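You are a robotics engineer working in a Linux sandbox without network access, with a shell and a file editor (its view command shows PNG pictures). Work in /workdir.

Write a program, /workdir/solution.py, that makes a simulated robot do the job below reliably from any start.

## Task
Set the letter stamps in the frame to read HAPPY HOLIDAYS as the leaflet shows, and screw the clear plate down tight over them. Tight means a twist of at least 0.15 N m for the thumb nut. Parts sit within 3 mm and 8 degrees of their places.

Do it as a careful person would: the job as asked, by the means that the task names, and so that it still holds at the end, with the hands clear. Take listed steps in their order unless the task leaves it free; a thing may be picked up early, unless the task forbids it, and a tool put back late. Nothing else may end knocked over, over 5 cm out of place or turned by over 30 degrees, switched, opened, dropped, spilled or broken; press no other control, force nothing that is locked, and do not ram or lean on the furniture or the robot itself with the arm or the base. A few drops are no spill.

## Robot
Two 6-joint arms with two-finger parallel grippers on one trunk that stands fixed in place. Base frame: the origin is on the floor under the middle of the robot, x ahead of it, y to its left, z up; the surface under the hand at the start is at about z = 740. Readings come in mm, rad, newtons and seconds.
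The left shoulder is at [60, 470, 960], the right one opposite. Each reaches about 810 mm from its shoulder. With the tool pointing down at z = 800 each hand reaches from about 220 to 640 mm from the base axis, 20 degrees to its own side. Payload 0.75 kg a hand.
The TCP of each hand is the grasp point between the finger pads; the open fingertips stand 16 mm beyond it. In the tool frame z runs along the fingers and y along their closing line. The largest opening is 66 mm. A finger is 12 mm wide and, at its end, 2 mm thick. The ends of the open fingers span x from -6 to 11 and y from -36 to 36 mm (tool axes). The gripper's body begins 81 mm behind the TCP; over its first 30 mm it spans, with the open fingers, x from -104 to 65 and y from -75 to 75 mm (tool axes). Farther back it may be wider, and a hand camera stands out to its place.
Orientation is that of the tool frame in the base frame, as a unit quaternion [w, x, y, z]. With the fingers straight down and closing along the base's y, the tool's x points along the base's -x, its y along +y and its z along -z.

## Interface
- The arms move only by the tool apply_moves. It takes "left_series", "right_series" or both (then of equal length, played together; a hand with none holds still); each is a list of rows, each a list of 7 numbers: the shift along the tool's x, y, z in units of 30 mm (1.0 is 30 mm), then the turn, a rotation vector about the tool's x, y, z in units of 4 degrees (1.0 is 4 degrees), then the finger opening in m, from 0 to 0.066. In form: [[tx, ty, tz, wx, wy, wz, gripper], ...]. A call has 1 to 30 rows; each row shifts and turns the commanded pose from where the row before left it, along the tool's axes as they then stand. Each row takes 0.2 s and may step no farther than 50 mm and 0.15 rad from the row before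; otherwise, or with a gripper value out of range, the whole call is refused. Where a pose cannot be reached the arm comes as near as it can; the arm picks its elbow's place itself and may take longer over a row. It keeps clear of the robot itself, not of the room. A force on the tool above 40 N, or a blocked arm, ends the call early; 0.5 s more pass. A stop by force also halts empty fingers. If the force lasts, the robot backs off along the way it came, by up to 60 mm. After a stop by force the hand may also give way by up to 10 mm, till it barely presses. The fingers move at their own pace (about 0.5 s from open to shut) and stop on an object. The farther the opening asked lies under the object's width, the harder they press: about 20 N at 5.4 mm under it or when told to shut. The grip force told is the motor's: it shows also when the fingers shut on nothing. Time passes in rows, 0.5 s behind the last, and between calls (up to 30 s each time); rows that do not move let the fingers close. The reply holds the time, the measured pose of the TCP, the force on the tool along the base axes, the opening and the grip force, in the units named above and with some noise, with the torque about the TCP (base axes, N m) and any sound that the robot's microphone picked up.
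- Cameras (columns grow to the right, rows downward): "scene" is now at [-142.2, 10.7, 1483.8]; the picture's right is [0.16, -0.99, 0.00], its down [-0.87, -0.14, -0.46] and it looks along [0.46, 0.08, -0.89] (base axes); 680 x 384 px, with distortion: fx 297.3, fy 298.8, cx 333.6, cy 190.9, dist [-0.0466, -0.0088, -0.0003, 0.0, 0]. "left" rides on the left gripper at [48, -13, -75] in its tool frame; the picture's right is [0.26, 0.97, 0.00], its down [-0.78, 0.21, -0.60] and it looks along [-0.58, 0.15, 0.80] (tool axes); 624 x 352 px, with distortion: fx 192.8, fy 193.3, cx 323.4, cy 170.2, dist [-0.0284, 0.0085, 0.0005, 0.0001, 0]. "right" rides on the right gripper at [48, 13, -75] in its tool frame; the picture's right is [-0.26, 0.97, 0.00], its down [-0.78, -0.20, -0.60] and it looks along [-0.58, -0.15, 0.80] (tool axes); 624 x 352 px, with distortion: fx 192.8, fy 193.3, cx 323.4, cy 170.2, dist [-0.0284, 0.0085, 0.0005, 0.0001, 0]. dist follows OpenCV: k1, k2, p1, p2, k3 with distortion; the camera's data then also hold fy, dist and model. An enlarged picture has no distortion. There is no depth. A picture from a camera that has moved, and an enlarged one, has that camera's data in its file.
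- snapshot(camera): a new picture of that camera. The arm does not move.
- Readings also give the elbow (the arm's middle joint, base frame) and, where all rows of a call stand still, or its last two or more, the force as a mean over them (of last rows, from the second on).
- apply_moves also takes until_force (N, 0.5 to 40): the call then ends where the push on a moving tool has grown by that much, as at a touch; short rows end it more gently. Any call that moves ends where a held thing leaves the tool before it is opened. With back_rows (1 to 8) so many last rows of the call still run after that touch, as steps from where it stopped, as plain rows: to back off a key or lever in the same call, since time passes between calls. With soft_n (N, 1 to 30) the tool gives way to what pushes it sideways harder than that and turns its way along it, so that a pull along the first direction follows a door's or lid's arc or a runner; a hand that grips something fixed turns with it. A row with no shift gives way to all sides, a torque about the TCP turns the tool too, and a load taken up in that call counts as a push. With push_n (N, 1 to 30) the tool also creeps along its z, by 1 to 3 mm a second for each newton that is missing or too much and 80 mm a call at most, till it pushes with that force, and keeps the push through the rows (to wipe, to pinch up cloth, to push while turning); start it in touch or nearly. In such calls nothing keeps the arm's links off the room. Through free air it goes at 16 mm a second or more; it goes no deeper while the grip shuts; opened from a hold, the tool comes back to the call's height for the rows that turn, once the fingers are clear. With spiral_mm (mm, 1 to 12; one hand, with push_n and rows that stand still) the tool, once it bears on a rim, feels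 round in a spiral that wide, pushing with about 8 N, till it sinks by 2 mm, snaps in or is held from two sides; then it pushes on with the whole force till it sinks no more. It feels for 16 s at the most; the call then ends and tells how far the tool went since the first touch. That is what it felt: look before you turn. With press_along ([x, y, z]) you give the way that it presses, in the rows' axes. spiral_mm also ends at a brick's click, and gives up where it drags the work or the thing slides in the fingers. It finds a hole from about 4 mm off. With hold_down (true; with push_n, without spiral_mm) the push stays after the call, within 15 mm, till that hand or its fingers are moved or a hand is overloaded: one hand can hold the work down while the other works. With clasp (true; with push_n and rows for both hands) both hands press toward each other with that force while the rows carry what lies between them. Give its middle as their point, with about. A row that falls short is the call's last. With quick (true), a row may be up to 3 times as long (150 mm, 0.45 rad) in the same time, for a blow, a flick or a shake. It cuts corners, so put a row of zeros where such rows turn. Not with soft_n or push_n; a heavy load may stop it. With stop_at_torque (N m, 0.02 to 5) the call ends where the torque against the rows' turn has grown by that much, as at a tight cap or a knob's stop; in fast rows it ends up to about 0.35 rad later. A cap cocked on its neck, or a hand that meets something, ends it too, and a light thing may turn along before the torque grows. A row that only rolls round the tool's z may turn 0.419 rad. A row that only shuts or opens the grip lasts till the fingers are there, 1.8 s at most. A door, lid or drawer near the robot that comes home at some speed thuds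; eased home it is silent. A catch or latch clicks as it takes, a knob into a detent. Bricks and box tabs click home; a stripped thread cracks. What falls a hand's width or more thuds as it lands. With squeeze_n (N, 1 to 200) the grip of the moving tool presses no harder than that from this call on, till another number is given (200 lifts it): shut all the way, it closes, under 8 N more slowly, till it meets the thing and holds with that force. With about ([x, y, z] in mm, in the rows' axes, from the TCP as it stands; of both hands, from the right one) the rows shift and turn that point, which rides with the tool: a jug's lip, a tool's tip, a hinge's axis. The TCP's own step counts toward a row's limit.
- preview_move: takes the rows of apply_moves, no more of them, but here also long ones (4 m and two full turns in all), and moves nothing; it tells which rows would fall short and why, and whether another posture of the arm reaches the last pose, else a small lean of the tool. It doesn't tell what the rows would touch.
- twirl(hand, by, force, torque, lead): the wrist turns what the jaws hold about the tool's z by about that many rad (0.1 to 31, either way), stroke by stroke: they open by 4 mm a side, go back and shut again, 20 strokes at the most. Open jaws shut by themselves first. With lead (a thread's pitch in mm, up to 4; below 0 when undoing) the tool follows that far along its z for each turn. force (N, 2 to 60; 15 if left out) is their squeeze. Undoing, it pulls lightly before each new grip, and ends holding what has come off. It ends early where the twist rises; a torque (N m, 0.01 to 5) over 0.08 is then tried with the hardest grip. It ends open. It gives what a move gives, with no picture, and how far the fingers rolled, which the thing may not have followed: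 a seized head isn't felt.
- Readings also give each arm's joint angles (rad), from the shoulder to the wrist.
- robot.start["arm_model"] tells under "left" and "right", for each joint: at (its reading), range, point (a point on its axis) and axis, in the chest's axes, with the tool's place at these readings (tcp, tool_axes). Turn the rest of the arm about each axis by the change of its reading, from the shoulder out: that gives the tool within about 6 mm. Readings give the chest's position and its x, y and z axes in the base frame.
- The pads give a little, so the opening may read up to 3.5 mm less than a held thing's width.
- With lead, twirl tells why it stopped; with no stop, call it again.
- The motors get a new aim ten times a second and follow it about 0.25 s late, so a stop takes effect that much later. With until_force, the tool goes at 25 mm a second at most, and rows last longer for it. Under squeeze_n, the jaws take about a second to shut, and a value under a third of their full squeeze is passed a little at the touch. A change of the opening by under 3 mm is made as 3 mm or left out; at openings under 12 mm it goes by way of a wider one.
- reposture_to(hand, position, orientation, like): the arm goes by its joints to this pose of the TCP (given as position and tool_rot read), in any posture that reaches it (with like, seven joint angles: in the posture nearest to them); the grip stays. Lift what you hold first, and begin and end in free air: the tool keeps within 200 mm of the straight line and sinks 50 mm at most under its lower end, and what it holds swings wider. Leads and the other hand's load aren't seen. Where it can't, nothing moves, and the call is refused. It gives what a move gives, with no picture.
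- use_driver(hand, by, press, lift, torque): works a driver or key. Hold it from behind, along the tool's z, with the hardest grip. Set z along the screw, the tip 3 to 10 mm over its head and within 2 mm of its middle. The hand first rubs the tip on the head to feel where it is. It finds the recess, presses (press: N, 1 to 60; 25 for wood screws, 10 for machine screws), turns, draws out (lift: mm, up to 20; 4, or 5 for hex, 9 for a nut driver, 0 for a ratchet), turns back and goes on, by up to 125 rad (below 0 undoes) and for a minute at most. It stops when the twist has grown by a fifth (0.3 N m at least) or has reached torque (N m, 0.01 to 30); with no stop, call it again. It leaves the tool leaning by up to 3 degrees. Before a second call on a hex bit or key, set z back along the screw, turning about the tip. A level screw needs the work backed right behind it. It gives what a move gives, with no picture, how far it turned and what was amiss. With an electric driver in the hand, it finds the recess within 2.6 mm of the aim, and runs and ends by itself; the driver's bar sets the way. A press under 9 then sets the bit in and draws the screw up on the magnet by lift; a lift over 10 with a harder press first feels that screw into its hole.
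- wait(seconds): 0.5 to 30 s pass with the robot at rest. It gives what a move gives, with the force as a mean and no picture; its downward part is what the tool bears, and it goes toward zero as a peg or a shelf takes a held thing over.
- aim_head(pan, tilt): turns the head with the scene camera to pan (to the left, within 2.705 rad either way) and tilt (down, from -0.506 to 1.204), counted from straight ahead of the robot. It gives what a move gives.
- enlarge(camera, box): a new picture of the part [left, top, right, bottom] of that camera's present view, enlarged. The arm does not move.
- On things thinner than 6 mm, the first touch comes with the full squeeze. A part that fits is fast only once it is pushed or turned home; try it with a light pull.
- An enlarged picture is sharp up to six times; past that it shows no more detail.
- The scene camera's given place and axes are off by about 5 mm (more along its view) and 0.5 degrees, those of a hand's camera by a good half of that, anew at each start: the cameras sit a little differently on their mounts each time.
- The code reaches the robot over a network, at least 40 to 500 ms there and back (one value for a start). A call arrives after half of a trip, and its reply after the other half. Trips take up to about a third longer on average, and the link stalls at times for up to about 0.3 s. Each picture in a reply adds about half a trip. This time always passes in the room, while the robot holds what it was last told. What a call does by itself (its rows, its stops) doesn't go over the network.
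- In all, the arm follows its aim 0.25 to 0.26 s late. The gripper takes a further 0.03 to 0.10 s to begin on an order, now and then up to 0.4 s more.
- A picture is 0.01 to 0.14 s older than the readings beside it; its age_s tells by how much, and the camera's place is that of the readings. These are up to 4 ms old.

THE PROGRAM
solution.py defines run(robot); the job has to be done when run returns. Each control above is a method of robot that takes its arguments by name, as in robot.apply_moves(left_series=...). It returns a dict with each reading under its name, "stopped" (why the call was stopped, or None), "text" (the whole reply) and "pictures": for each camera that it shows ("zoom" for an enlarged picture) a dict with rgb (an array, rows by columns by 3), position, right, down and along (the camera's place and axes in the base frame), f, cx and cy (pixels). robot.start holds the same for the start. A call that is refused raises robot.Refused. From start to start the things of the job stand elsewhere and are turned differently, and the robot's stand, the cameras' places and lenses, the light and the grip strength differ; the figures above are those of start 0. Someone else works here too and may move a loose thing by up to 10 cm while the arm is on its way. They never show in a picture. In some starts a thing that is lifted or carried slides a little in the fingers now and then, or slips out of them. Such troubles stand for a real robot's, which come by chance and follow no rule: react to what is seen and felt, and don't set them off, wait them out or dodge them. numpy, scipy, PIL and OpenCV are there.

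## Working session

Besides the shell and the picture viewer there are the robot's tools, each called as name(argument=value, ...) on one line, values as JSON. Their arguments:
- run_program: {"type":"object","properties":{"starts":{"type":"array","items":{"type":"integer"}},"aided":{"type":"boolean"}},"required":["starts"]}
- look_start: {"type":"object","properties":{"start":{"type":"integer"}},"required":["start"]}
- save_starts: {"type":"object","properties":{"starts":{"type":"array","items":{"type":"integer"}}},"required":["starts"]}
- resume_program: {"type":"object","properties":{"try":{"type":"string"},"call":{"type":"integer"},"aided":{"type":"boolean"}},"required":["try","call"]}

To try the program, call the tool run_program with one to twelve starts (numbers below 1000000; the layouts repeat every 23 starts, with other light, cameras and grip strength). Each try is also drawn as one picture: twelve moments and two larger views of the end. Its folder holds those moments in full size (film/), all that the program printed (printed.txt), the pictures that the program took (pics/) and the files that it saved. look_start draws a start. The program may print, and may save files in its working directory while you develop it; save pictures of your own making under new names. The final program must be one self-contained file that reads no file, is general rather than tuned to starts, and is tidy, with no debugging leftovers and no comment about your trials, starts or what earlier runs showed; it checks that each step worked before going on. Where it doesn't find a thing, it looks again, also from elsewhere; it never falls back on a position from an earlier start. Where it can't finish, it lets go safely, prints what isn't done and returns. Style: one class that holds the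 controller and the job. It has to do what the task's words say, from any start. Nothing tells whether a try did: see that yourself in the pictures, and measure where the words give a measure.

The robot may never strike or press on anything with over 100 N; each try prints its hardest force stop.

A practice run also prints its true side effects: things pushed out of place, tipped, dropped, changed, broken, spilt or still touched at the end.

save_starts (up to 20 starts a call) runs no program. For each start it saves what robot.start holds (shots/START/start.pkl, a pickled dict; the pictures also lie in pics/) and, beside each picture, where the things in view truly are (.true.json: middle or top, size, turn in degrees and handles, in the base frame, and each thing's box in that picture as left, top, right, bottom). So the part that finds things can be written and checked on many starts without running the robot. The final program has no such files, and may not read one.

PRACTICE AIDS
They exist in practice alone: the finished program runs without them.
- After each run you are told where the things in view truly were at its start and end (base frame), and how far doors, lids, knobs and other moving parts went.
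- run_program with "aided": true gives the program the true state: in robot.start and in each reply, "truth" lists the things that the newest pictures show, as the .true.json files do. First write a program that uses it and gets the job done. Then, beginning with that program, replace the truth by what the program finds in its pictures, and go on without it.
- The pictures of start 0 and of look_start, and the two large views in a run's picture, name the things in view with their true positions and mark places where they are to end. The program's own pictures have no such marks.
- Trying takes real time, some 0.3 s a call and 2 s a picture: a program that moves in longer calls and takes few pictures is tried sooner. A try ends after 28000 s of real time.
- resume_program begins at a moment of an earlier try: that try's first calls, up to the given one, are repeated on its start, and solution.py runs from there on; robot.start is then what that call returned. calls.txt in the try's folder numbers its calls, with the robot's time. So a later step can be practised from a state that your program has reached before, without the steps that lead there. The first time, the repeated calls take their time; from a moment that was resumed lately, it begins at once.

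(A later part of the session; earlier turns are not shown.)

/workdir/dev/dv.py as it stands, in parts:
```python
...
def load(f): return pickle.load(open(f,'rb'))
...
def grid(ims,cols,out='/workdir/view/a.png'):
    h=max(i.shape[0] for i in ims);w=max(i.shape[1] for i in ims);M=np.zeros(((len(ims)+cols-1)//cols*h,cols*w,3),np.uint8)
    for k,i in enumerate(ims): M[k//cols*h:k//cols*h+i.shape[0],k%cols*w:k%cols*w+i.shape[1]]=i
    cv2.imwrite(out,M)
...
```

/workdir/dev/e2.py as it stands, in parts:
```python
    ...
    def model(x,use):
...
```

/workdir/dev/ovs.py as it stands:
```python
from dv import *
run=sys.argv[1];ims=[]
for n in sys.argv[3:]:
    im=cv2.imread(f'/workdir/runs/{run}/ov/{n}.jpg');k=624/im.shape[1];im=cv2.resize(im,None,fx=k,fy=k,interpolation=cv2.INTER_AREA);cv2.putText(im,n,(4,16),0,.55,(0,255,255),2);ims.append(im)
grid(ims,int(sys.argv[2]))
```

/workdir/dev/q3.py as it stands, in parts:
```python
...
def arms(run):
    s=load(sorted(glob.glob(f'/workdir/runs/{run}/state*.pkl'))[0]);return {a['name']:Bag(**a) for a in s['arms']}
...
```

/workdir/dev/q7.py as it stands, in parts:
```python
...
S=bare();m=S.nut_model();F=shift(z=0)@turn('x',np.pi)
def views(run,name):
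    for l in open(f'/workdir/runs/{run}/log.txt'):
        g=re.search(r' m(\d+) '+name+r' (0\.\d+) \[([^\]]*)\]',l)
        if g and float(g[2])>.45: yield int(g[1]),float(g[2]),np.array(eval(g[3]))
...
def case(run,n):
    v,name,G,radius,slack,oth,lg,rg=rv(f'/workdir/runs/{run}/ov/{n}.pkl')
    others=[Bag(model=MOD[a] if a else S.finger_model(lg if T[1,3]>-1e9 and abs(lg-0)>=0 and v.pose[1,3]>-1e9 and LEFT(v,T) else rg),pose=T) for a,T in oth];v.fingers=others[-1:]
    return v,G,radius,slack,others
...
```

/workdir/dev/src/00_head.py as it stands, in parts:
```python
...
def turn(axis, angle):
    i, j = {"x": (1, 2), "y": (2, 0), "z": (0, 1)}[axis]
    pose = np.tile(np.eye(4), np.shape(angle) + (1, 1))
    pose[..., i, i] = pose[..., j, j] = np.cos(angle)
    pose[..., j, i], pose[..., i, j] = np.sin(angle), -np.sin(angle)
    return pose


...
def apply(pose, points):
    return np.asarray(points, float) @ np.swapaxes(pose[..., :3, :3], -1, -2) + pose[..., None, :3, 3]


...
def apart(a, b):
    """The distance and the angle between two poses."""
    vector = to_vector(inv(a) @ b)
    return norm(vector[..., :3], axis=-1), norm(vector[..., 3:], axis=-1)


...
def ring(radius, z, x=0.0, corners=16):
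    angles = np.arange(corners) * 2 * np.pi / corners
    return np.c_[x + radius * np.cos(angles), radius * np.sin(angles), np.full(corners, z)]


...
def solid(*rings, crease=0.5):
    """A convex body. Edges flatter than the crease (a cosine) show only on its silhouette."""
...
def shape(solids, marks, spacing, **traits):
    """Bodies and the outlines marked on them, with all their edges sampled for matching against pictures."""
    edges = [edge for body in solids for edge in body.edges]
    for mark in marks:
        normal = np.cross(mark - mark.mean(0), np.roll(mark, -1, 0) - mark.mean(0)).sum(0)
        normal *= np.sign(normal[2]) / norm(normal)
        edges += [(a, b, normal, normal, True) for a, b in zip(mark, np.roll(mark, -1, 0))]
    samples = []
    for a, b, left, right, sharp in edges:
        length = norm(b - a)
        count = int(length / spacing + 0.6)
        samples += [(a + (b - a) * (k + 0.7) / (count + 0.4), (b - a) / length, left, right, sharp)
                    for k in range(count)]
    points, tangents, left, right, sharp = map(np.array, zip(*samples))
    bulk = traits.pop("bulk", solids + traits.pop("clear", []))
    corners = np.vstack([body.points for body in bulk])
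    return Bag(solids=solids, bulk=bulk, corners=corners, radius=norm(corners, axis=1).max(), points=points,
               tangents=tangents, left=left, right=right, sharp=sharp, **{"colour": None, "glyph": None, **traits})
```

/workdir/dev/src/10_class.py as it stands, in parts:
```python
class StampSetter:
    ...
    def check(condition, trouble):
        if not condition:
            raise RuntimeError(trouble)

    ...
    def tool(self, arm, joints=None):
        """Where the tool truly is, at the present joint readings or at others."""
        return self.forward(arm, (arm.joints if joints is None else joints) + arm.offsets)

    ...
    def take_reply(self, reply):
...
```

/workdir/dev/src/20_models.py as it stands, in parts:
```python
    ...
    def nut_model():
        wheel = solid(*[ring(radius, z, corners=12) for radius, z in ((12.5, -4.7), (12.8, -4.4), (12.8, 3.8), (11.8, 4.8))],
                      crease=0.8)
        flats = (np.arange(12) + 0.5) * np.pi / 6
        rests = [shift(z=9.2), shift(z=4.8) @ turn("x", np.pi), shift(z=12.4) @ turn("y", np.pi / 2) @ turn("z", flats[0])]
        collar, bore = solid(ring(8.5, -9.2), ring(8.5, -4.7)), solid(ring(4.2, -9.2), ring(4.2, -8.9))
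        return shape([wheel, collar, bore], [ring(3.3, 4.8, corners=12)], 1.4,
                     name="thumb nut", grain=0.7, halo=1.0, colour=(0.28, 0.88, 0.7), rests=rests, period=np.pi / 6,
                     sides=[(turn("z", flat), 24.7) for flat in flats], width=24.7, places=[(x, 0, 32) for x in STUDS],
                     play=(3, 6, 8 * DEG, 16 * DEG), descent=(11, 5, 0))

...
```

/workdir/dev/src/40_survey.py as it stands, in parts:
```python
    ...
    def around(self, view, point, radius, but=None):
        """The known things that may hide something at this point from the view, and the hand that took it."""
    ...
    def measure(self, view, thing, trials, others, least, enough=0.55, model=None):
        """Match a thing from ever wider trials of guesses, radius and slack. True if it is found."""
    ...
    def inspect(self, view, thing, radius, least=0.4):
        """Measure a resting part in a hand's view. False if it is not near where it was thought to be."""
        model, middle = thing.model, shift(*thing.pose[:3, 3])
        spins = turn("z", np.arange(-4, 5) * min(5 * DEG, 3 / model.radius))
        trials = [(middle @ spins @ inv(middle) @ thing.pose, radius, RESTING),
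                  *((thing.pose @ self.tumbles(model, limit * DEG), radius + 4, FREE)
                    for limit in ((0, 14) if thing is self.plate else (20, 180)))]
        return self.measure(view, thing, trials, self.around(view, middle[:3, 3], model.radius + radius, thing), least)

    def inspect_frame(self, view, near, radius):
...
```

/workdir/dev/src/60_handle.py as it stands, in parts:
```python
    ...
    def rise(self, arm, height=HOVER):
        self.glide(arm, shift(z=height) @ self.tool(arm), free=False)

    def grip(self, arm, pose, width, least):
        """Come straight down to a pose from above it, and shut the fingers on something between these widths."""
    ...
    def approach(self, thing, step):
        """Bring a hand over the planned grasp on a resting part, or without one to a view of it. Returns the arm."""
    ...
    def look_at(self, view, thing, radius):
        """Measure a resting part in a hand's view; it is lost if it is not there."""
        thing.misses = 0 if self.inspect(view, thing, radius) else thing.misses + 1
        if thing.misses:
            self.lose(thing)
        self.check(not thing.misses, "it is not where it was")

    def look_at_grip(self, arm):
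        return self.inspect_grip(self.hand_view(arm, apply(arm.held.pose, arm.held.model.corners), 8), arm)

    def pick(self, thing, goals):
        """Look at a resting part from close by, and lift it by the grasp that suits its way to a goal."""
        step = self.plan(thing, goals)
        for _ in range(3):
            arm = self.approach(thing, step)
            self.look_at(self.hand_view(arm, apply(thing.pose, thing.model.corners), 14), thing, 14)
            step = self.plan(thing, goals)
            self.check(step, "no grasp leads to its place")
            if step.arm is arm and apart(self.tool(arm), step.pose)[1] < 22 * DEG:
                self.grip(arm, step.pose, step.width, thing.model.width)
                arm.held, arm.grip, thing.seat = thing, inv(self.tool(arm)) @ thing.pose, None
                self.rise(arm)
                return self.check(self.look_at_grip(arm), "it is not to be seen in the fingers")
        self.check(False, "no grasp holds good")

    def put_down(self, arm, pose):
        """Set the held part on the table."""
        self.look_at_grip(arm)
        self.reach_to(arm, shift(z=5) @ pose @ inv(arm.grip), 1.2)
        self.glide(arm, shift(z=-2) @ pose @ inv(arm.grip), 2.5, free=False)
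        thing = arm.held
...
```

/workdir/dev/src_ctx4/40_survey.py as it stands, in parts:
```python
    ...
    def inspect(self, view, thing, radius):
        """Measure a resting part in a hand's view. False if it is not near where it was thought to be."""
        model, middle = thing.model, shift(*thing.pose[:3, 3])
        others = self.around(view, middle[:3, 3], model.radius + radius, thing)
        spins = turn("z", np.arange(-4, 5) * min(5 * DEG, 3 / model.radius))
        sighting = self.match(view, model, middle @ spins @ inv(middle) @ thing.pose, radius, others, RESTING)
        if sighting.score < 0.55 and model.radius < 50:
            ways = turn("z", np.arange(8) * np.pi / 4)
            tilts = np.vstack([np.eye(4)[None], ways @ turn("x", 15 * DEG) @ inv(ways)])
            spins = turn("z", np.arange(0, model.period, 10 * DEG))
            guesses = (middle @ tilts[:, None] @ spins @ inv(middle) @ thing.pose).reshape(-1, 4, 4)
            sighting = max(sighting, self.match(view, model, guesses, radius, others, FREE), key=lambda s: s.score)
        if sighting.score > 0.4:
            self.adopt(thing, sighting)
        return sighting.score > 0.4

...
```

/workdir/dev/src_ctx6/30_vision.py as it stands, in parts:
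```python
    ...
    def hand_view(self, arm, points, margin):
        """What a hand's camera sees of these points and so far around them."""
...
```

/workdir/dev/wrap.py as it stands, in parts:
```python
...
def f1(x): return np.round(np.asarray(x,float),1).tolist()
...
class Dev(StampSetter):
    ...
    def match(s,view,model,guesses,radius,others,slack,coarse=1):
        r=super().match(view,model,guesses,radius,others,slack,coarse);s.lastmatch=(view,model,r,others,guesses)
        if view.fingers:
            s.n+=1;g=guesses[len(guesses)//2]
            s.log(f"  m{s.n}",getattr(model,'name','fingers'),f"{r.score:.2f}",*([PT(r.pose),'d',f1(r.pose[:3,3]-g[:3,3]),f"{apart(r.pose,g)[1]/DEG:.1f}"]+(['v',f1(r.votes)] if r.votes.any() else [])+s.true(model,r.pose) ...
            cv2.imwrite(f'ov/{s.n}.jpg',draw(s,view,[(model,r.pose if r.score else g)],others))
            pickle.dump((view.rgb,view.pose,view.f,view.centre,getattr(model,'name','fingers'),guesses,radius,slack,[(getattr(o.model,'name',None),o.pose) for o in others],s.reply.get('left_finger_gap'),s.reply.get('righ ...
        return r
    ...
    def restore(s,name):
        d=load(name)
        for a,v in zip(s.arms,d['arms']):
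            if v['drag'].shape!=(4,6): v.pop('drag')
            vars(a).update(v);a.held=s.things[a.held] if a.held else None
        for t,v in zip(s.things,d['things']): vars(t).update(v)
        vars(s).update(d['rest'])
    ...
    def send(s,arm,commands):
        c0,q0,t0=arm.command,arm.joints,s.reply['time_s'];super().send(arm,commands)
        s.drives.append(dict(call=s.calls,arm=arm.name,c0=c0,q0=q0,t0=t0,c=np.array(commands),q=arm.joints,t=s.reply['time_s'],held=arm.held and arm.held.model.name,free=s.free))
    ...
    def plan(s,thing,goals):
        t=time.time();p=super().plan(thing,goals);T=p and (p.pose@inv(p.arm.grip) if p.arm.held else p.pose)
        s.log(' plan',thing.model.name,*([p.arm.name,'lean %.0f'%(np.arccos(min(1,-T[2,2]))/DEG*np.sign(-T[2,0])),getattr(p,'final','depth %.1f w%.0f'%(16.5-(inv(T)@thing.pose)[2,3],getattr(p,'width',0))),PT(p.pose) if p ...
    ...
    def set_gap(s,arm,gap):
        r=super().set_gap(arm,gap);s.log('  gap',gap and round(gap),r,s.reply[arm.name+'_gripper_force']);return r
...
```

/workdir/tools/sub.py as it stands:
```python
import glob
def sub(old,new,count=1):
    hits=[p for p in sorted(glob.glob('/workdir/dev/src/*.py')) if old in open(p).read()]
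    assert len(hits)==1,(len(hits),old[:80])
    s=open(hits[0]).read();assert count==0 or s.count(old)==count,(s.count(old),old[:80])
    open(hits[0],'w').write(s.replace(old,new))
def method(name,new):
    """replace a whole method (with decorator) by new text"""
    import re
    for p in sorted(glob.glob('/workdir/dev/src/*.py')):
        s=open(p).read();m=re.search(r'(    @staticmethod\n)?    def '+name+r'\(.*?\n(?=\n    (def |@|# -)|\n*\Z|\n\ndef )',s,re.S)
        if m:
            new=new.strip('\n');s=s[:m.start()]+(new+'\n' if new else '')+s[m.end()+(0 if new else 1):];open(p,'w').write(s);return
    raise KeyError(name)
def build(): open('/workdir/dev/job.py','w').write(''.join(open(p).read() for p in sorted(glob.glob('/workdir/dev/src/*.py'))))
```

View /workdir/view/a.png

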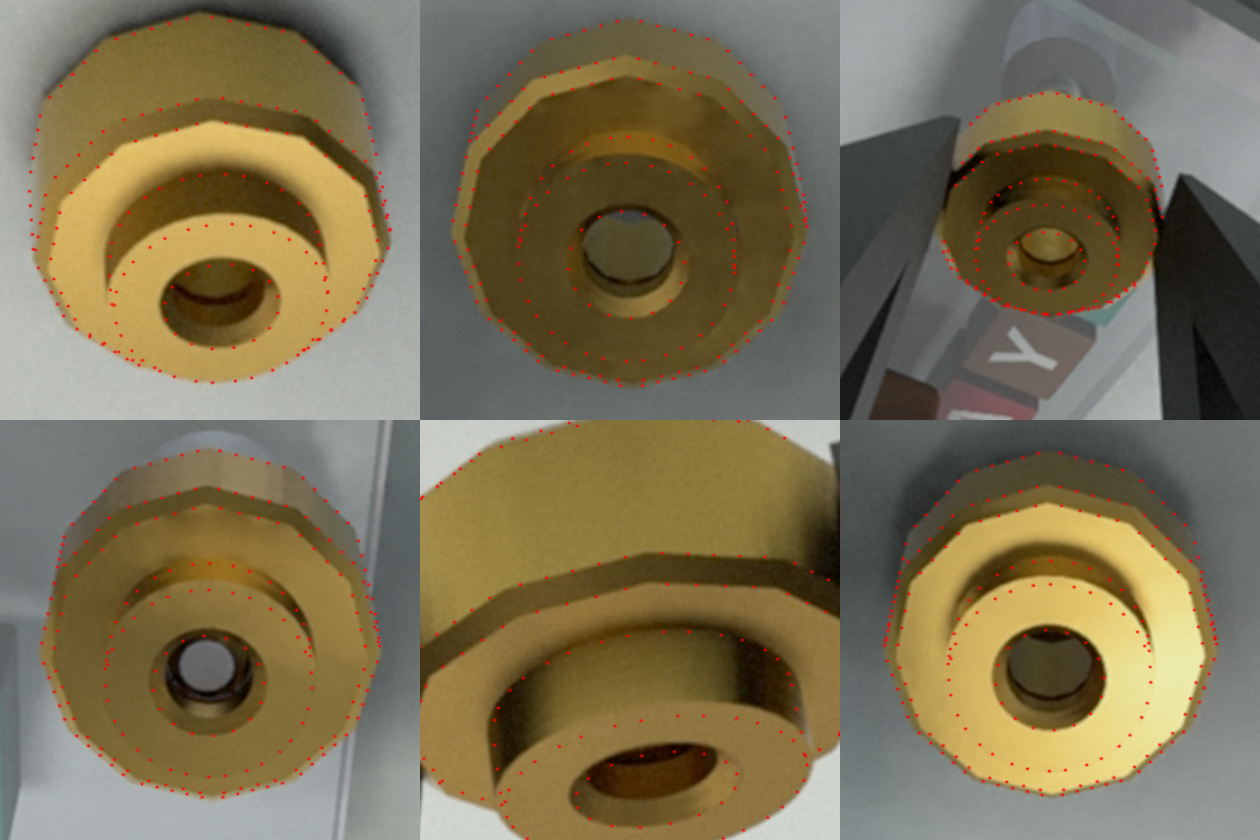

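```bash
cd /workdir/dev; cat > q9.py <<'E'
from q7 import *
wheel = solid(*[ring(radius, z, corners=12) for radius, z in ((11.8, -4.8), (12.8, -3.8), (12.8, 3.8), (11.8, 4.8))],crease=0.8)
collar,bore=solid(ring(8,-9),ring(8,-4.8)),solid(ring(4.2,-9),ring(4.2,-8.7))
M=shape([wheel,collar,bore],[ring(3.3,4.8,corners=12)],1.4,grain=.7,halo=1.,colour=m.colour)
K=shape([collar,bore],[],1.0,grain=.7,halo=1.);W=Bag(solids=[wheel],halo=-0.1)
for run in ['028_start6','028_start4','028_start9','028_start5','028_start7','026_start11','026_start2','026_start10']:
    rows=[]
    for n,sc,p in list(views(run,'thumb nut')):
        if not (p[2]<760 or run=='028_start6' and 244<n<316 and n%3==0 or n%9==0): continue
        v,G,radius,slack,others=case(run,n)
        a0=S.match(v,m,G,radius,others,slack);a=S.match(v,M,G,radius,others,slack);T=a.pose@F
        b=S.fit(v,K,T,others+[Bag(model=W,pose=T)],np.array([.5,.5,.5,.01,.01,.01]))[1]
        rows.append(f"{n}:{a0.score:.2f}>{a.score:.2f}/{b:.2f}@{a.pose[2,3]-a0.pose[2,3]:.1f}")
    print(run,*rows)
E
python3 q9.py
```

```text
028_start6 25:0.69>0.69/0.21@0.6 27:0.75>0.78/0.31@0.4 222:0.69>0.65/0.14@0.3 234:0.66>0.68/0.33@0.6 243:0.74>0.62/0.12@-0.1 245:0.63>0.50/0.57@1.0 246:0.59>0.68/0.72@0.9 258:0.67>0.71/0.54@0.5 264:0.68>0.75/0.55@0.6 266:0.71>0.72/0.52@0.2 267:0.77>0.78/0.56@0.6 270:0.79>0.76/0.59@0.8 273:0.73>0.72/0.58@-0.2 279:0.77>0.83/0.54@0.6 281:0.68>0.60/0.66@0.5 282:0.70>0.77/0.58@0.5 294:0.67>0.66/0.68@0.5 300:0.72>0.77/0.60@0.7 302:0.71>0.72/0.59@0.2 303:0.78>0.78/0.53@0.6 306:0.71>0.73/0.62@0.9 315:0.66>0.75/0.60@0.4 317:0.76>0.68/0.12@0.7 324:0.76>0.76/0.15@0.5 333:0.70>0.77/0.15@0.3
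028_start4 290:0.81>0.76/0.07@0.5 297:0.81>0.87/0.15@0.5 306:0.71>0.71/0.18@0.3 311:0.83>0.77/0.06@0.3 315:0.71>0.86/0.18@1.3 324:0.83>0.82/0.07@0.3
028_start9 183:0.79>0.69/0.09@0.4 198:0.75>0.75/0.14@0.4 204:0.82>0.73/0.08@0.4 216:0.82>0.82/0.23@0.4
028_start5 21:0.73>0.74/0.08@0.2 266:0.73>0.71/0.10@0.5 270:0.78>0.82/0.18@1.1 279:0.77>0.79/0.36@0.2 285:0.78>0.79/0.06@0.4 297:0.74>0.75/0.36@0.4
028_start7 181:0.80>0.74/0.13@0.5 198:0.73>0.73/0.27@0.4 202:0.76>0.70/0.10@0.4 216:0.83>0.83/0.10@0.3
026_start11 158:0.79>0.72/0.06@0.4 162:0.74>0.84/0.15@1.2 171:0.84>0.82/0.38@0.3 183:0.81>0.81/0.07@0.1 184:0.85>0.85/0.14@0.0 185:0.76>0.76/0.07@-0.0 189:0.83>0.81/0.12@0.3 198:0.77>0.79/0.19@0.4
026_start2 195:0.76>0.74/0.08@0.4 207:0.89>0.87/0.33@0.4 218:0.76>0.68/0.07@0.4 234:0.76>0.77/0.12@0.4
026_start10 157:0.82>0.77/0.06@0.5 171:0.78>0.77/0.11@0.3 180:0.78>0.79/0.05@0.4 189:0.82>0.82/0.07@0.3 198:0.85>0.82/0.11@0.4
```

```bash
cd /workdir; cat > /tmp/e5.py <<'E'
import sys; sys.path.insert(0,'/workdir/tools')
from sub import *
sub('''        collar, bore = solid(ring(8.5, -9.2), ring(8.5, -4.7)), solid(ring(4.2, -9.2), ring(4.2, -8.9))
        return shape([wheel, collar, bore], [ring(3.3, 4.8, corners=12)], 1.4,''','''        collar = [solid(ring(8, -9), ring(8, -4.7)), solid(ring(4.2, -9), ring(4.2, -8.7))]
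        return shape([wheel, *collar], [ring(3.3, 4.8, corners=12)], 1.4, collar=shape(collar, [], 1.0, grain=0.7),''')
sub('''**{"colour": None, "glyph": None, **traits})''','''
               **{"colour": None, "glyph": None, "collar": None, **traits})''')
sub('''sharp=sharp, 
''','''sharp=sharp,
''')
sub('''        return self.measure(view, thing, trials, self.around(view, middle[:3, 3], model.radius + radius, thing), least)
''','''        others = self.around(view, middle[:3, 3], model.radius + radius, thing)
        found = self.measure(view, thing, trials, others, least)
        if found and model.collar and thing.seat is None:
            self.check_collar(view, thing, others)
        return found

    def check_collar(self, view, nut, others):
        """A nut's outline is the same either way up: turn its pose over if the collar shows on the other side."""
        wheel = Bag(model=Bag(solids=nut.model.solids[:1], halo=-0.1), pose=nut.pose @ turn("x", np.pi))
        if self.fit(view, nut.model.collar, wheel.pose, others + [wheel], FREE / 15)[1] > 0.43:
            nut.pose = wheel.pose
''')
method('pick','''
    def pick(self, thing, goals):
        """Look at a resting part from close by, and lift it by the grasp that suits its way to a goal."""
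        step = self.plan(thing, goals)
        for looks in range(4):
            arm, before = self.approach(thing, step), thing.pose
            self.look_at(self.hand_view(arm, apply(thing.pose, thing.model.corners), 14), thing, 14)
            distance, angle = apart(before, thing.pose)
            if looks and distance < 5 and angle < 8 * DEG:
                step.pose = thing.pose @ inv(before) @ step.pose
            else:
                step = self.plan(thing, goals)
            self.check(step, "no grasp leads to its place")
            if step.arm is arm and apart(self.tool(arm), step.pose)[1] < 22 * DEG:
                self.grip(arm, step.pose, step.width, thing.model.width)
                arm.held, arm.grip, thing.seat = thing, inv(self.tool(arm)) @ thing.pose, None
                self.rise(arm)
                return self.check(self.look_at_grip(arm), "it is not to be seen in the fingers")
        self.check(False, "no grasp holds good")
''')
build()
E
python3 /tmp/e5.py; cat > tools/lg.sh <<'E'
#!/bin/bash
# lg.sh run from to [exclude]
awk -F'[][ ]+' -v a=$2 -v b=$3 '{n=$2+0} n>=a && n<=b' /workdir/runs/$1/log.txt | grep -v -E "${4:-^$}" | sed -E 's/ v \[[^]]*\]//; s/ [0-9]+s\]/]/' | cut -c1-170
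E
chmod +x tools/lg.sh; tools/lg.sh 028_start4 268 290 "frame 0|gap 28"; echo; tools/lg.sh 028_start4 462 500 "frame 0|gap 28|settle"
```

```text
[268]   m67 stamp A 0.70 [351.0, 83.6, 784.9] y-80.5 t2.3 d [-0.5, 0.5, 0.9] 2.2 TRUE [348.0, 84.0, 778.0] -80.0
[268]   grip True [2.7, -0.2, 15.1] moved [0.5, -0.3, -1.0] [-1.1, -1.9, -0.1]
[273]   settle 5 [0.4, -1.7, -1.4] -> [-0.5, -0.7, -0.3] 0.70
[274]   sink 2.5 miss [-0.2, -0.6, -0.2] F [-0.1, -0.3, -0.1]
[275]   sink 2.5 miss [-0.1, -0.9, 0.6] F [-4.4, 6.7, 0.6]
[278]   m74 stamp A 0.53 [351.6, 81.4, 764.8] y-78.4 t0.5 d [0.8, -0.0, 1.1] 2.4 TRUE [349.0, 82.0, 757.0] -81.0
[278]   m75 stamp A 0.65 [352.8, 80.3, 766.3] y-80.6 t19.4 d [2.0, -1.1, 2.6] 30.5 TRUE [349.0, 82.0, 757.0] -81.0
[278]  SEAT stamp A False [-19.1, 21.1, 8.9] y-0.3 t19.4
[278] !!! TROUBLE it does not sit right
[279]  plan stamp A left lean 19 depth 0.5 w18  [-0.97, -0.82, 1.61, 0.18, 0.45, 0.28] 0.2s
[282]   m79 stamp A 0.51 [352.9, 80.2, 765.1] y-81.0 t18.0 d [0.1, -0.0, -1.2] 1.5 TRUE [349.0, 82.0, 757.0] -81.0
[282]   m80 stamp A 0.56 [351.9, 81.2, 764.0] y-80.5 t0.9 d [-1.0, 1.0, -2.3] 24.6 TRUE [349.0, 82.0, 757.0] -81.0
[282]   m81 stamp A 0.56 [351.9, 81.2, 764.0] y-80.5 t0.9 d [-1.0, 1.0, -2.3] 106.6 TRUE [349.0, 82.0, 757.0] -81.0
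[282]  SEAT stamp A False [-19.0, 21.2, 7.7] y-0.8 t18.1
[282]  plan stamp A left lean 18 depth 0.5 w18  [-0.97, -0.81, 1.59, 0.16, 0.48, 0.31] 0.2s
[285]   m82 stamp A 0.47 [353.0, 80.0, 765.0] y-82.5 t18.4 d [0.0, -0.2, -0.2] 1.5 TRUE [349.0, 82.0, 757.0] -81.0
[285]   m83 stamp A 0.59 [351.6, 81.4, 764.6] y-80.5 t0.3 d [-1.3, 1.2, -0.5] 24.2 TRUE [349.0, 82.0, 757.0] -81.0
[285]  plan stamp A left lean 0 depth 3.5 w18  [-0.95, -0.66, 1.27, 0.04, 0.96, 0.45] 0.1s
[286]   settle 0 [-0.5, -0.7, -0.7] -> [-0.5, -0.7, -0.7] 0.20
[288]   settle 1 [-1.0, 0.4, -0.7] -> [-0.3, 0.7, -0.2] 0.20
[289]   gap 0.0 16.8 33.2

[463]   m196 stamp D 0.57 [601.7, 256.5, 772.2] y-90.1 t1.6 d [0.1, 0.1, 0.2] 1.8 TRUE [600.0, 256.0, 764.0] -90.0
[463]  plan stamp D left lean -2 depth 3.5 w18  [-0.4, -0.33, 0.59, 0.05, 1.3, 1.16] 0.1s
[466]   gap 0.0 16.8 33.2
[468]   m197 stamp D 0.65 [602.6, 256.9, 807.6] y-90.0 t0.4 d [-0.9, 0.8, 0.7] 1.5 TRUE [601.0, 256.0, 798.0] -90.0
[468]   grip True [4.5, -0.5, 11.7] moved [0.8, -0.8, -0.8] [1.5, -0.3, -0.2]
[468]  plan stamp D left lean -1 True [317.2, 44.3, 764.4] y-80.2 t0.0 [-1.05, -0.62, 1.19, 0.06, 1.0, 0.33] 0.0s
[471]   m198 stamp D 0.70 [318.9, 44.0, 803.7] y-80.5 t0.8 d [-0.1, 0.1, 0.1] 0.8 TRUE [317.0, 44.0, 795.0] -81.0
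[471]   grip True [4.6, -0.6, 11.6] moved [0.1, -0.1, -0.1] [-0.1, -0.8, 0.1]
[473]   m202 stamp D 0.45 [316.5, 45.9, 783.8] y-80.9 t3.4 d [-0.1, 0.1, -0.6] 3.3 TRUE [314.0, 46.0, 776.0] -80.0
[473]   m203 stamp D 0.51 [316.5, 46.5, 784.6] y-79.7 t6.9 d [-0.2, 0.7, 0.2] 6.7 TRUE [314.0, 46.0, 776.0] -80.0
[473]   m204 stamp D 0.63 [319.3, 41.4, 779.5] y-79.8 t19.6 d [2.7, -4.3, -4.8] 58.6 TRUE [314.0, 46.0, 776.0] -80.0
[473]   grip True [-0.2, 1.3, 16.3] moved [-4.8, 1.8, 4.8] [-8.1, -18.0, -2.5]
[473] !!! TROUBLE it has turned in the fingers
[474]  plan stamp D left lean -20 False [340.0, 260.0, 763.0] y0.0 t0.0 [-0.51, -0.86, 1.71, -0.27, 0.99, -0.27] 0.8s
[477]   m208 stamp D 0.52 [340.0, 259.9, 798.6] y-0.4 t2.7 d [0.4, -0.1, 0.5] 2.7 TRUE [333.0, 259.0, 796.0] -4.0
[477]   m209 stamp D 0.52 [340.0, 259.9, 798.6] y-0.4 t2.7 d [0.4, -0.1, 0.5] 2.7 TRUE [333.0, 259.0, 796.0] -4.0
[477]   m210 stamp D 0.75 [336.7, 259.1, 804.2] y-3.4 t20.0 d [-2.9, -0.9, 6.2] 23.0 TRUE [333.0, 259.0, 796.0] -4.0
[477]   grip True [4.5, -0.4, 11.6] moved [4.7, -1.7, -4.7] [7.7, 18.3, 2.3]
[480]   sink 2.5 miss [-0.9, -0.7, 2.4] F [-2.4, -0.5, 8.6]
[482]  plan stamp D left lean 0 depth 3.5 w18  [-0.66, -0.98, 1.9, 0.03, 0.65, -0.66] 0.1s
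[485]   m211 stamp D 0.68 [339.3, 259.6, 762.9] y-0.5 t0.1 d [0.3, 0.3, -0.1] 0.5 TRUE [338.0, 260.0, 755.0] 0.0
[485]  plan stamp D left lean -0 depth 3.5 w18  [-0.65, -0.98, 1.9, 0.03, 0.65, -0.65] 0.0s
[488]   gap 0.0 16.8 33.0
[490]   m212 stamp D 0.76 [340.8, 258.1, 799.2] y-0.7 t0.3 d [-0.5, -0.5, 0.6] 0.2 TRUE [340.0, 259.0, 791.0] -1.0
[490]   grip True [3.3, -0.4, 12.4] moved [0.5, -0.5, -0.6] [-0.1, -0.1, 0.2]
[490]  plan stamp D left lean -0 True [316.8, 44.8, 764.5] y-80.6 t0.0 [-1.04, -0.62, 1.2, 0.03, 1.0, 0.36] 0.1s
[493]   m213 stamp D 0.58 [317.0, 45.6, 797.9] y-81.0 t0.6 d [-0.3, 0.2, 0.4] 0.6 TRUE [315.0, 46.0, 789.0] -81.0
[493]   grip True [3.6, -0.6, 12.0] moved [0.3, -0.2, -0.4] [0.4, -0.4, 0.2]
[498]   m217 stamp D 0.55 [316.8, 44.4, 779.7] y-80.9 t3.4 d [0.7, -1.1, -3.0] 3.3 TRUE [314.0, 46.0, 774.0] -80.0
[498]   m218 stamp D 0.55 [316.8, 44.4, 779.7] y-80.9 t3.4 d [0.7, -1.1, -3.0] 3.3 TRUE [314.0, 46.0, 774.0] -80.0
[498]   m219 stamp D 0.64 [317.9, 40.7, 777.6] y-80.1 t19.2 d [1.7, -4.9, -5.1] 59.3 TRUE [314.0, 46.0, 774.0] -80.0
[498]   grip True [-1.6, 0.2, 17.0] moved [-5.1, 0.9, 5.0] [0.7, -19.3, -0.4]
[498] !!! TROUBLE it has turned in the fingers
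[499]  plan stamp D left lean -20 False [340.0, 260.0, 763.0] y0.0 t0.0 [-0.56, -0.83, 1.65, -0.15, 1.07, -0.45] 1.5s
```

```bash
cd /workdir/dev; python3 ovs.py 028_start4 2 74 75 202 204 217 219; cd ..; tools/lg.sh 028_start5 296 365 "frame 0|gap 28|settle|grip True"
```

```text
[297]   m97 stamp H 0.53 [340.4, 259.4, 797.2] y75.3 t1.0 d [-0.1, -1.1, -0.4] 1.0 TRUE [347.0, 260.0, 790.0] 75.0
[297]   m98 stamp H 0.58 [340.1, 258.0, 796.1] y76.4 t7.0 d [-0.4, -2.5, -1.5] 7.1 TRUE [347.0, 260.0, 790.0] 75.0
[297]   m99 stamp H 0.55 [340.3, 259.3, 797.2] y-105.1 t1.0 d [-0.2, -1.2, -0.4] 179.8 TRUE [347.0, 260.0, 790.0] 75.0
[299]   sink 2.5 miss [-0.8, -0.2, 1.2] F [-5.4, 1.1, 5.1]
[301]  plan stamp H left lean 0 depth 3.5 w18  [-0.66, -0.99, 1.92, 0.02, 0.59, -1.95] 0.1s
[305]   m100 stamp H 0.05 [345.6, 246.7, 760.8] y54.6 t1.2 d [6.5, -13.1, -2.2] 20.4 TRUE [356.0, 244.0, 749.0] 27.0
[305]   m101 stamp H 0.18 [349.0, 246.9, 763.2] y27.2 t18.1 d [9.9, -12.8, 0.2] 50.7 TRUE [356.0, 244.0, 749.0] 27.0
[305]   m102 stamp H 0.20 [350.6, 243.9, 757.0] y113.6 t160.3 d [11.5, -15.9, -6.0] 62.2 TRUE [356.0, 244.0, 749.0] 27.0
[305] !!! TROUBLE it is not where it was
[316] SURVEY stamp H [353.9, 240.1, 749.0] y149.5 t90.0
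[316]   overview m103
[316]  plan stamp H left lean 0 depth 3.5 w18  [-0.69, -0.9, 1.81, 0.02, 0.61, 0.29] 4.5s
[316]  plan stamp H left lean 0 depth 3.5 w18  [-0.69, -0.9, 1.81, 0.02, 0.61, 0.29] 3.2s
[320]   m104 stamp H 0.42 [353.6, 239.5, 749.3] y134.8 t87.0 d [-0.4, -0.7, 0.4] 6.8 TRUE [356.0, 244.0, 749.0] 27.0
[320]   m105 stamp H 0.50 [353.8, 239.3, 751.6] y-150.8 t76.1 d [-0.1, -0.8, 2.6] 98.3 TRUE [356.0, 244.0, 749.0] 27.0
[320]   m106 stamp H 0.50 [353.8, 239.3, 751.6] y-150.8 t76.1 d [-0.1, -0.8, 2.6] 119.4 TRUE [356.0, 244.0, 749.0] 27.0
[320]  plan stamp H left lean -26 depth 3.5 w18  [-0.79, -0.66, 1.42, 0.22, 1.19, 0.16] 0.8s
[323]   m107 stamp H 0.48 [353.6, 239.3, 749.1] y-151.3 t79.8 d [-0.2, -0.0, -2.5] 3.7 TRUE [356.0, 244.0, 749.0] 27.0
[323]   m108 stamp H 0.46 [353.6, 239.4, 749.9] y-39.4 t79.1 d [-0.2, 0.1, -1.7] 92.1 TRUE [356.0, 244.0, 749.0] 27.0
[323]   m109 stamp H 0.52 [353.0, 240.2, 755.1] y-141.4 t87.5 d [-0.9, 0.9, 3.6] 125.0 TRUE [356.0, 244.0, 749.0] 27.0
[323]  plan stamp H left lean -30 depth 3.5 w18  [-0.8, -0.61, 1.35, 0.22, 1.27, 0.17] 1.3s
[327]   gap 0.0 17.0 33.0
[329]   m110 stamp H 0.57 [352.4, 240.1, 781.0] y-151.3 t84.2 d [-0.1, -0.2, 0.2] 4.5 TRUE [355.0, 246.0, 781.0] 28.0
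[329]  plan stamp H left lean 54 False [430.0, 70.0, 763.0] y150.0 t0.0 [-0.53, -0.37, 1.01, -1.0, 1.19, 2.13] 0.6s
[332]   m111 stamp H 0.56 [430.3, 68.3, 799.0] y150.1 t0.5 d [-0.1, -0.2, -0.0] 0.3 TRUE [436.0, 67.0, 791.0] -32.0
[334]   sink 2.5 miss [-0.0, -0.6, 2.2] F [-5.1, 2.9, 1.8]
[336]  plan stamp H left lean 0 depth 3.5 w18  [-0.84, -0.46, 0.88, 0.02, 1.11, -0.31] 0.1s
[339]   m112 stamp H 0.02 [421.3, 73.8, 753.9] y149.7 t2.1 d [-8.7, 4.4, -9.1] 2.1 TRUE [417.0, 78.0, 749.0] -31.0
[339]   m113 stamp H 0.03 [417.9, 77.0, 749.2] y-46.0 t19.5 d [-12.1, 7.6, -13.8] 169.3 TRUE [417.0, 78.0, 749.0] -31.0
[339]   m114 stamp H 0.07 [418.2, 80.7, 754.9] y142.2 t163.9 d [-11.7, 11.3, -8.1] 78.2 TRUE [417.0, 78.0, 749.0] -31.0
[339] !!! TROUBLE it is not where it was
[350] SURVEY stamp H [406.0, 85.0, 749.0] y-72.0 t90.0
[350]   overview m115
[350]  plan stamp H left lean -0 depth 3.5 w18  [-0.86, -0.54, 1.08, 0.02, 0.98, -0.24] 4.4s
[350]  plan stamp H left lean -0 depth 3.5 w18  [-0.86, -0.54, 1.08, 0.02, 0.98, -0.24] 4.3s
[354]   m116 stamp H 0.42 [405.5, 84.5, 750.5] y-35.9 t88.1 d [-0.4, -0.5, 1.5] 4.5 TRUE [417.0, 78.0, 749.0] -31.0
[354]   m117 stamp H 0.71 [406.0, 84.2, 749.4] y152.7 t80.2 d [0.1, -0.7, 0.4] 177.9 TRUE [417.0, 78.0, 749.0] -31.0
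[354]  plan stamp H left lean 30 depth -2.5 w18  [-0.93, -0.76, 1.63, 0.75, 0.22, -1.06] 0.6s
[357]   m118 stamp H 0.80 [406.9, 84.0, 750.5] y-29.9 t80.1 d [0.9, -0.3, 1.1] 0.4 TRUE [417.0, 78.0, 749.0] -31.0
[357]  plan stamp H left lean -30 depth -2.5 w18  [-0.94, -0.76, 1.64, 0.8, 0.22, 2.03] 0.6s
[361]   m119 stamp H 0.60 [405.3, 83.5, 749.3] y-29.5 t80.8 d [-1.6, -0.5, -1.2] 0.7 TRUE [417.0, 78.0, 749.0] -31.0
[361]  plan stamp H left lean 31 depth -2.5 w18  [-0.94, -0.76, 1.63, 0.82, 0.22, -1.13] 0.6s
[361] !!! TROUBLE no grasp holds good
[362]  plan stamp H left lean 31 depth -2.5 w18  [-0.94, -0.76, 1.63, 0.82, 0.22, -1.13] 0.7s
[362]  plan stamp H left lean 31 depth -2.5 w18  [-0.94, -0.76, 1.63, 0.82, 0.22, -1.13] 0.6s
```

View /workdir/view/a.png

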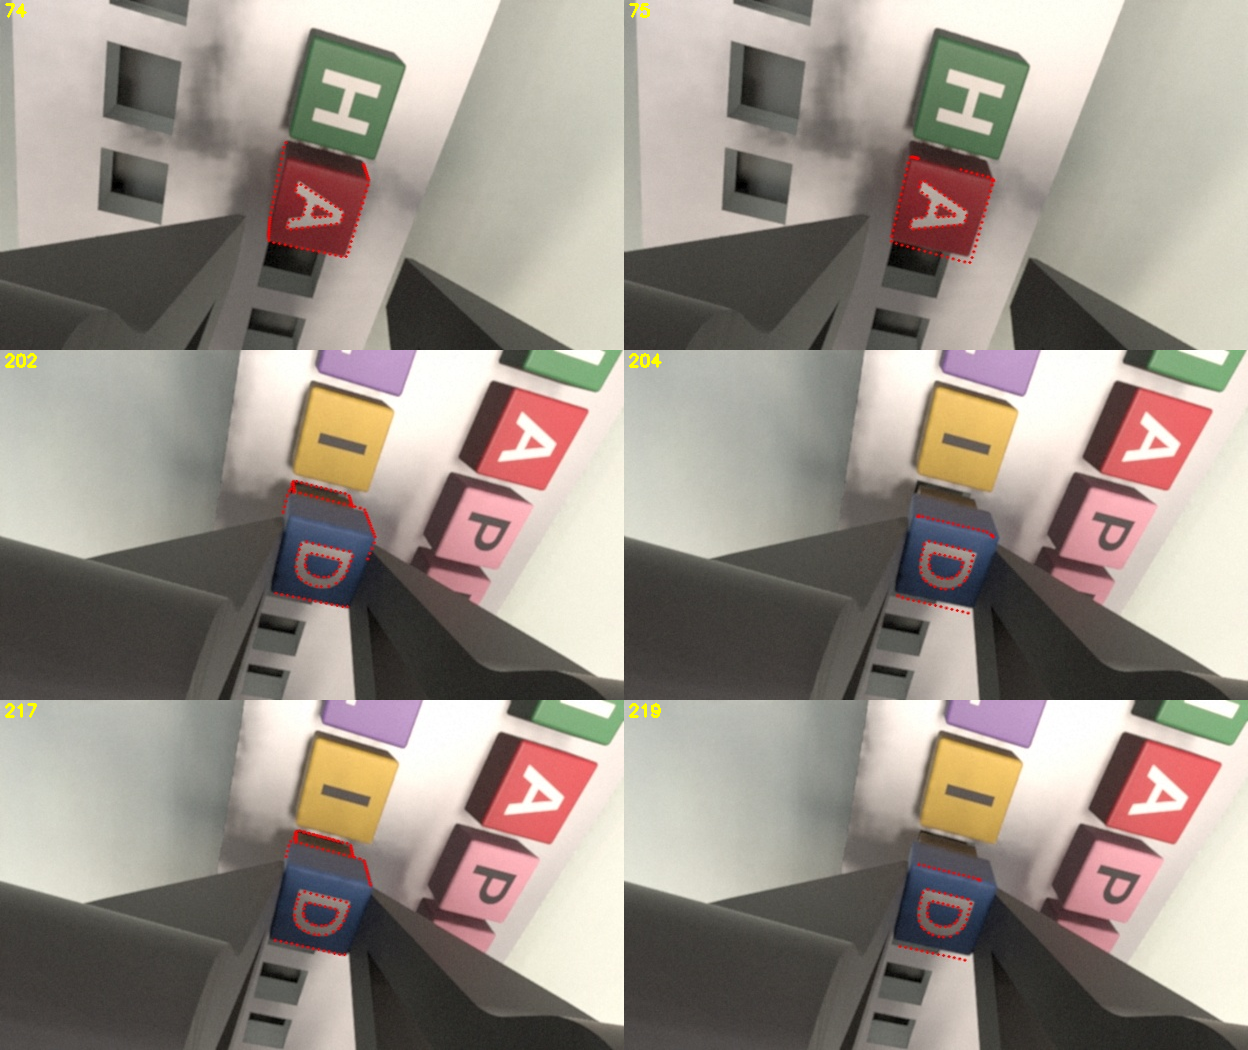

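```bash
cd /workdir; tools/lg.sh 028_start5 280 299 "frame 0|gap 28|settle"; cd dev; python3 ovs.py 028_start5 2 97 98 111 110
```

```text
[280]   gap 40 40.0 0.1
[281]  plan stamp H left lean -40 depth 0.5 w18  [-0.26, -0.89, 2.14, -1.4, 0.63, -0.52] 1.2s
[286]   m91 stamp H 0.49 [339.6, 259.1, 747.5] y19.5 t90.2 d [-0.4, -1.0, -1.5] 0.8 TRUE [346.0, 250.0, 749.0] -90.0
[286]   m92 stamp H 0.49 [339.6, 258.8, 748.3] y-12.6 t89.9 d [-0.4, -1.3, -0.7] 20.4 TRUE [346.0, 250.0, 749.0] -90.0
[286]   m93 stamp H 0.50 [338.1, 257.6, 743.5] y-0.9 t96.9 d [-1.9, -2.6, -5.5] 138.0 TRUE [346.0, 250.0, 749.0] -90.0
[286]  plan stamp H left lean -40 depth 0.5 w18  [-0.26, -0.88, 2.13, -1.39, 0.64, -0.53] 0.6s
[291]   gap 0.0 17.0 32.8
[293]   m94 stamp H 0.39 [339.0, 259.2, 780.0] y78.6 t92.1 d [-0.2, 0.1, -0.1] 2.5 TRUE [346.0, 250.0, 781.0] -33.0
[293]   m95 stamp H 0.41 [339.0, 259.3, 779.2] y87.3 t100.2 d [-0.3, 0.2, -0.9] 10.3 TRUE [346.0, 250.0, 781.0] -33.0
[293]   m96 stamp H 0.40 [339.0, 259.3, 780.2] y-178.7 t92.2 d [-0.2, 0.2, 0.1] 97.6 TRUE [346.0, 250.0, 781.0] -33.0
[293]   grip True [2.8, 0.2, 15.9] moved [-0.2, 0.2, 0.0] [1.2, 2.1, -0.5]
[293]  plan stamp H left lean 52 False [340.0, 260.0, 763.0] y75.0 t0.0 [-0.16, -0.79, 2.0, -1.2, 0.94, 2.72] 0.6s
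[297]   m97 stamp H 0.53 [340.4, 259.4, 797.2] y75.3 t1.0 d [-0.1, -1.1, -0.4] 1.0 TRUE [347.0, 260.0, 790.0] 75.0
[297]   m98 stamp H 0.58 [340.1, 258.0, 796.1] y76.4 t7.0 d [-0.4, -2.5, -1.5] 7.1 TRUE [347.0, 260.0, 790.0] 75.0
[297]   m99 stamp H 0.55 [340.3, 259.3, 797.2] y-105.1 t1.0 d [-0.2, -1.2, -0.4] 179.8 TRUE [347.0, 260.0, 790.0] 75.0
[297]   grip True [2.5, 0.4, 17.0] moved [-0.4, 0.2, 1.1] [0.0, 0.9, -0.2]
[299]   sink 2.5 miss [-0.8, -0.2, 1.2] F [-5.4, 1.1, 5.1]
```

View /workdir/view/a.png

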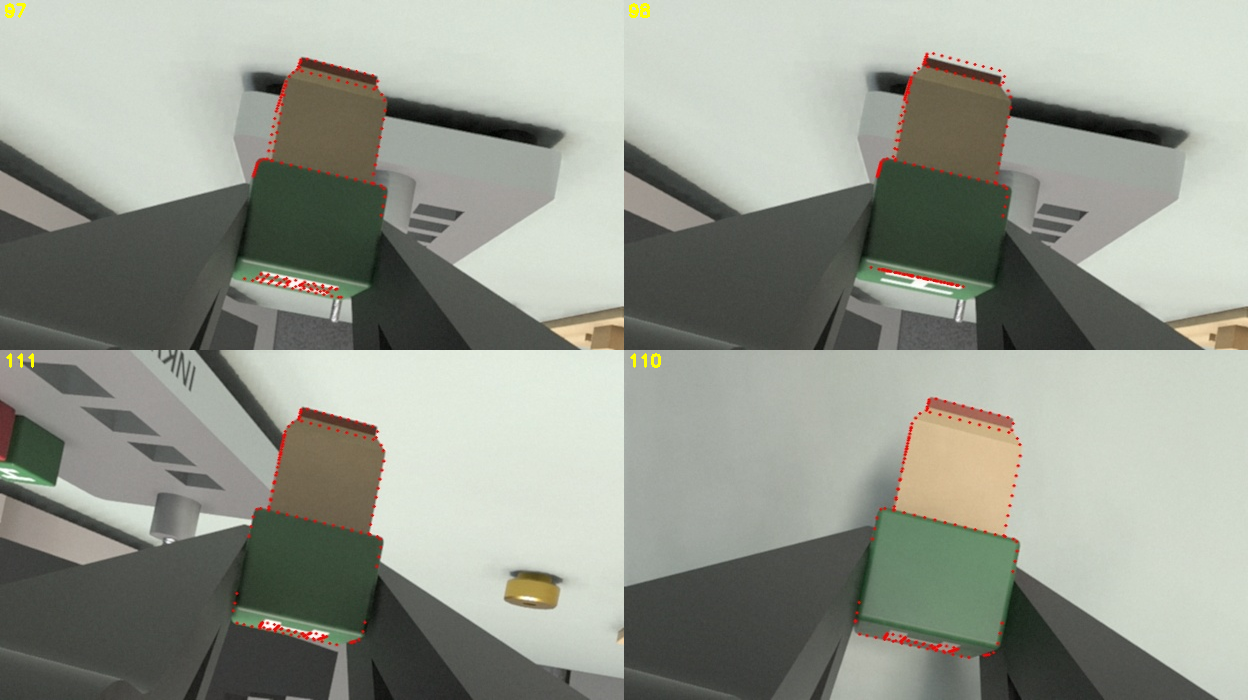

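```bash
cd /workdir; ls runs/028_start5/state*.pkl | tr '\n' ' '; sed -n 328,337p runs/028_start5/calls.txt; cat > solution.py <<'E'
import sys; sys.path.insert(0,'/workdir/dev')
from wrap import *
def run(robot):
    S=Dev(robot,6000)
    S.restore('/workdir/runs/028_start5/state.pkl')
    tr,dr=load('/workdir/runs/028_start5/trace.pkl')
    arm=S.arms[0];d={x['call']:x for x in dr};arm.command=d[333]['c'][-1];arm.gap=0.;S.take_reply(robot.start)
    P=np.array([430,69,760.]);ims=[]
    def look(tag):
        v=S.hand_view(arm,P[None],40);t=min([t for t in S.truth if 'green' in t['name']],key=lambda t:norm(np.array(t['centre'])-P))
        print(tag,t['centre'],t.get('size'),t['yaw'],f1(S.tool(arm)[:3,3]),S.gap(arm),S.reply['left_wrist_force']);ims.append(v.rgb[...,::-1])
    look('above')
    S.send(arm,list(d[334]['c']));look('down')
    S.set_gap(arm,28);look('open')
    for k in range(3): S.rise(arm,12);look('up')
    grid(ims,2)
E
```

```text
runs/028_start5/state.pkl runs/028_start5/state0.pkl runs/028_start5/state148.pkl runs/028_start5/state183.pkl runs/028_start5/state205.pkl runs/028_start5/state224.pkl runs/028_start5/state244.pkl runs/028_start5/state265.pkl runs/028_start5/state406.pkl runs/028_start5/state464.pkl runs/028_start5/state484.pkl runs/028_start5/state505.pkl runs/028_start5/state526.pkl runs/028_start5/state547.pkl runs/028_start5/state573.pkl runs/028_start5/state598.pkl runs/028_start5/state608.pkl runs/028_start5/state631.pkl runs/028_start5/state735.pkl runs/028_start5/state84.pkl 328 610.2 s apply_moves
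329 610.2 s enlarge
330 617.5 s apply_moves
331 618.3 s reposture_to
332 618.3 s enlarge
333 620.1 s apply_moves
334 621.7 s apply_moves
335 622.7 s apply_moves
336 624.7 s apply_moves
337 630.1 s apply_moves
```

resume_program(try="028_start5", call=333, aided=true)

```text
start 5: the program ran to its end; ended at 628 s after 11 calls; force stops 0; side effects: none; picture: runs/029_start5/film.png
truly, at the start (base frame, mm): stamp frame middle [492.0, 59.0, 764.0], turned 80.0 degrees; red letter stamp middle [613.0, 489.0, 755.0], turned 105.0 degrees; red letter stamp middle [600.0, 354.0, 764.0], turned -90.0 degrees; blue letter stamp middle [600.0, 306.0, 764.0], turned -90.0 degrees; green letter stamp middle [322.0, 211.0, 755.0], turned 18.0 degrees; green letter stamp middle [662.0, 211.0, 755.0], turned 161.0 degrees; yellow letter stamp middle [550.0, 354.0, 764.0], turned -90.0 degrees; purple letter stamp middle [550.0, 306.0, 764.0], turned -90.0 degrees; orange letter stamp middle [621.0, 111.0, 755.0], turned 36.0 degrees; pink letter stamp middle [345.0, 286.0, 755.0], turned 15.0 degrees; pink letter stamp middle [500.0, 354.0, 764.0], turned -90.0 degrees; teal letter stamp middle [500.0, 306.0, 764.0], turned -90.0 degrees; brown letter stamp middle [395.0, 178.0, 755.0], turned -153.0 degrees; brown letter stamp middle [543.0, -109.0, 763.0], turned -44.0 degrees; clear keeper plate middle [603.0, -218.0, 774.0], turned -96.0 degrees; thumb nut middle [307.0, -34.0, 747.0], turned 122.0 degrees
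truly, at the end (base frame, mm): stamp frame middle [341.0, 61.0, 764.0], turned 83.0 degrees; red letter stamp middle [613.0, 489.0, 755.0], turned 105.0 degrees; red letter stamp middle [318.0, 43.0, 757.0], turned 83.0 degrees; blue letter stamp middle [599.0, 306.0, 764.0], turned -90.0 degrees; green letter stamp middle [434.0, 68.0, 755.0], turned -32.0 degrees; green letter stamp middle [316.0, 22.0, 757.0], turned 83.0 degrees; yellow letter stamp middle [549.0, 354.0, 764.0], turned -90.0 degrees; purple letter stamp middle [549.0, 306.0, 764.0], turned -90.0 degrees; pink letter stamp middle [324.0, 84.0, 757.0], turned 84.0 degrees; pink letter stamp middle [321.0, 63.0, 757.0], turned 83.0 degrees; teal letter stamp middle [499.0, 306.0, 764.0], turned -90.0 degrees; brown letter stamp middle [327.0, 105.0, 757.0], turned 83.0 degrees; brown letter stamp middle [543.0, -109.0, 763.0], turned -44.0 degrees; clear keeper plate middle [603.0, -218.0, 774.0], turned -96.0 degrees; thumb nut middle [356.0, 359.0, 747.0], turned 120.0 degrees; thumb nut middle [439.0, -178.0, 747.0], turned 6.0 degrees
above [435.0, 69.0, 760.0] [18.0, 18.0, 30.0] -31.0 [433.7, 76.7, 778.7] 17.0 [-2.5, 0.5, -1.4]
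down [435.0, 68.0, 755.0] [18.0, 18.0, 30.0] -32.0 [433.7, 76.3, 773.7] 17.0 [-4.5, 2.6, 1.2]
open [434.0, 68.0, 755.0] [18.0, 18.0, 30.0] -32.0 [433.9, 76.2, 773.7] 27.8 [-4.2, 2.2, 1.6]
up [434.0, 68.0, 755.0] [18.0, 18.0, 30.0] -32.0 [434.0, 75.9, 783.4] 27.8 [2.7, -2.0, -1.7]
up [434.0, 68.0, 755.0] [18.0, 18.0, 30.0] -32.0 [434.5, 75.5, 793.6] 27.8 [2.4, -0.8, -1.9]
up [434.0, 68.0, 755.0] [18.0, 18.0, 30.0] -32.0 [435.4, 74.2, 804.8] 27.8 [1.3, -1.5, -1.2]
```

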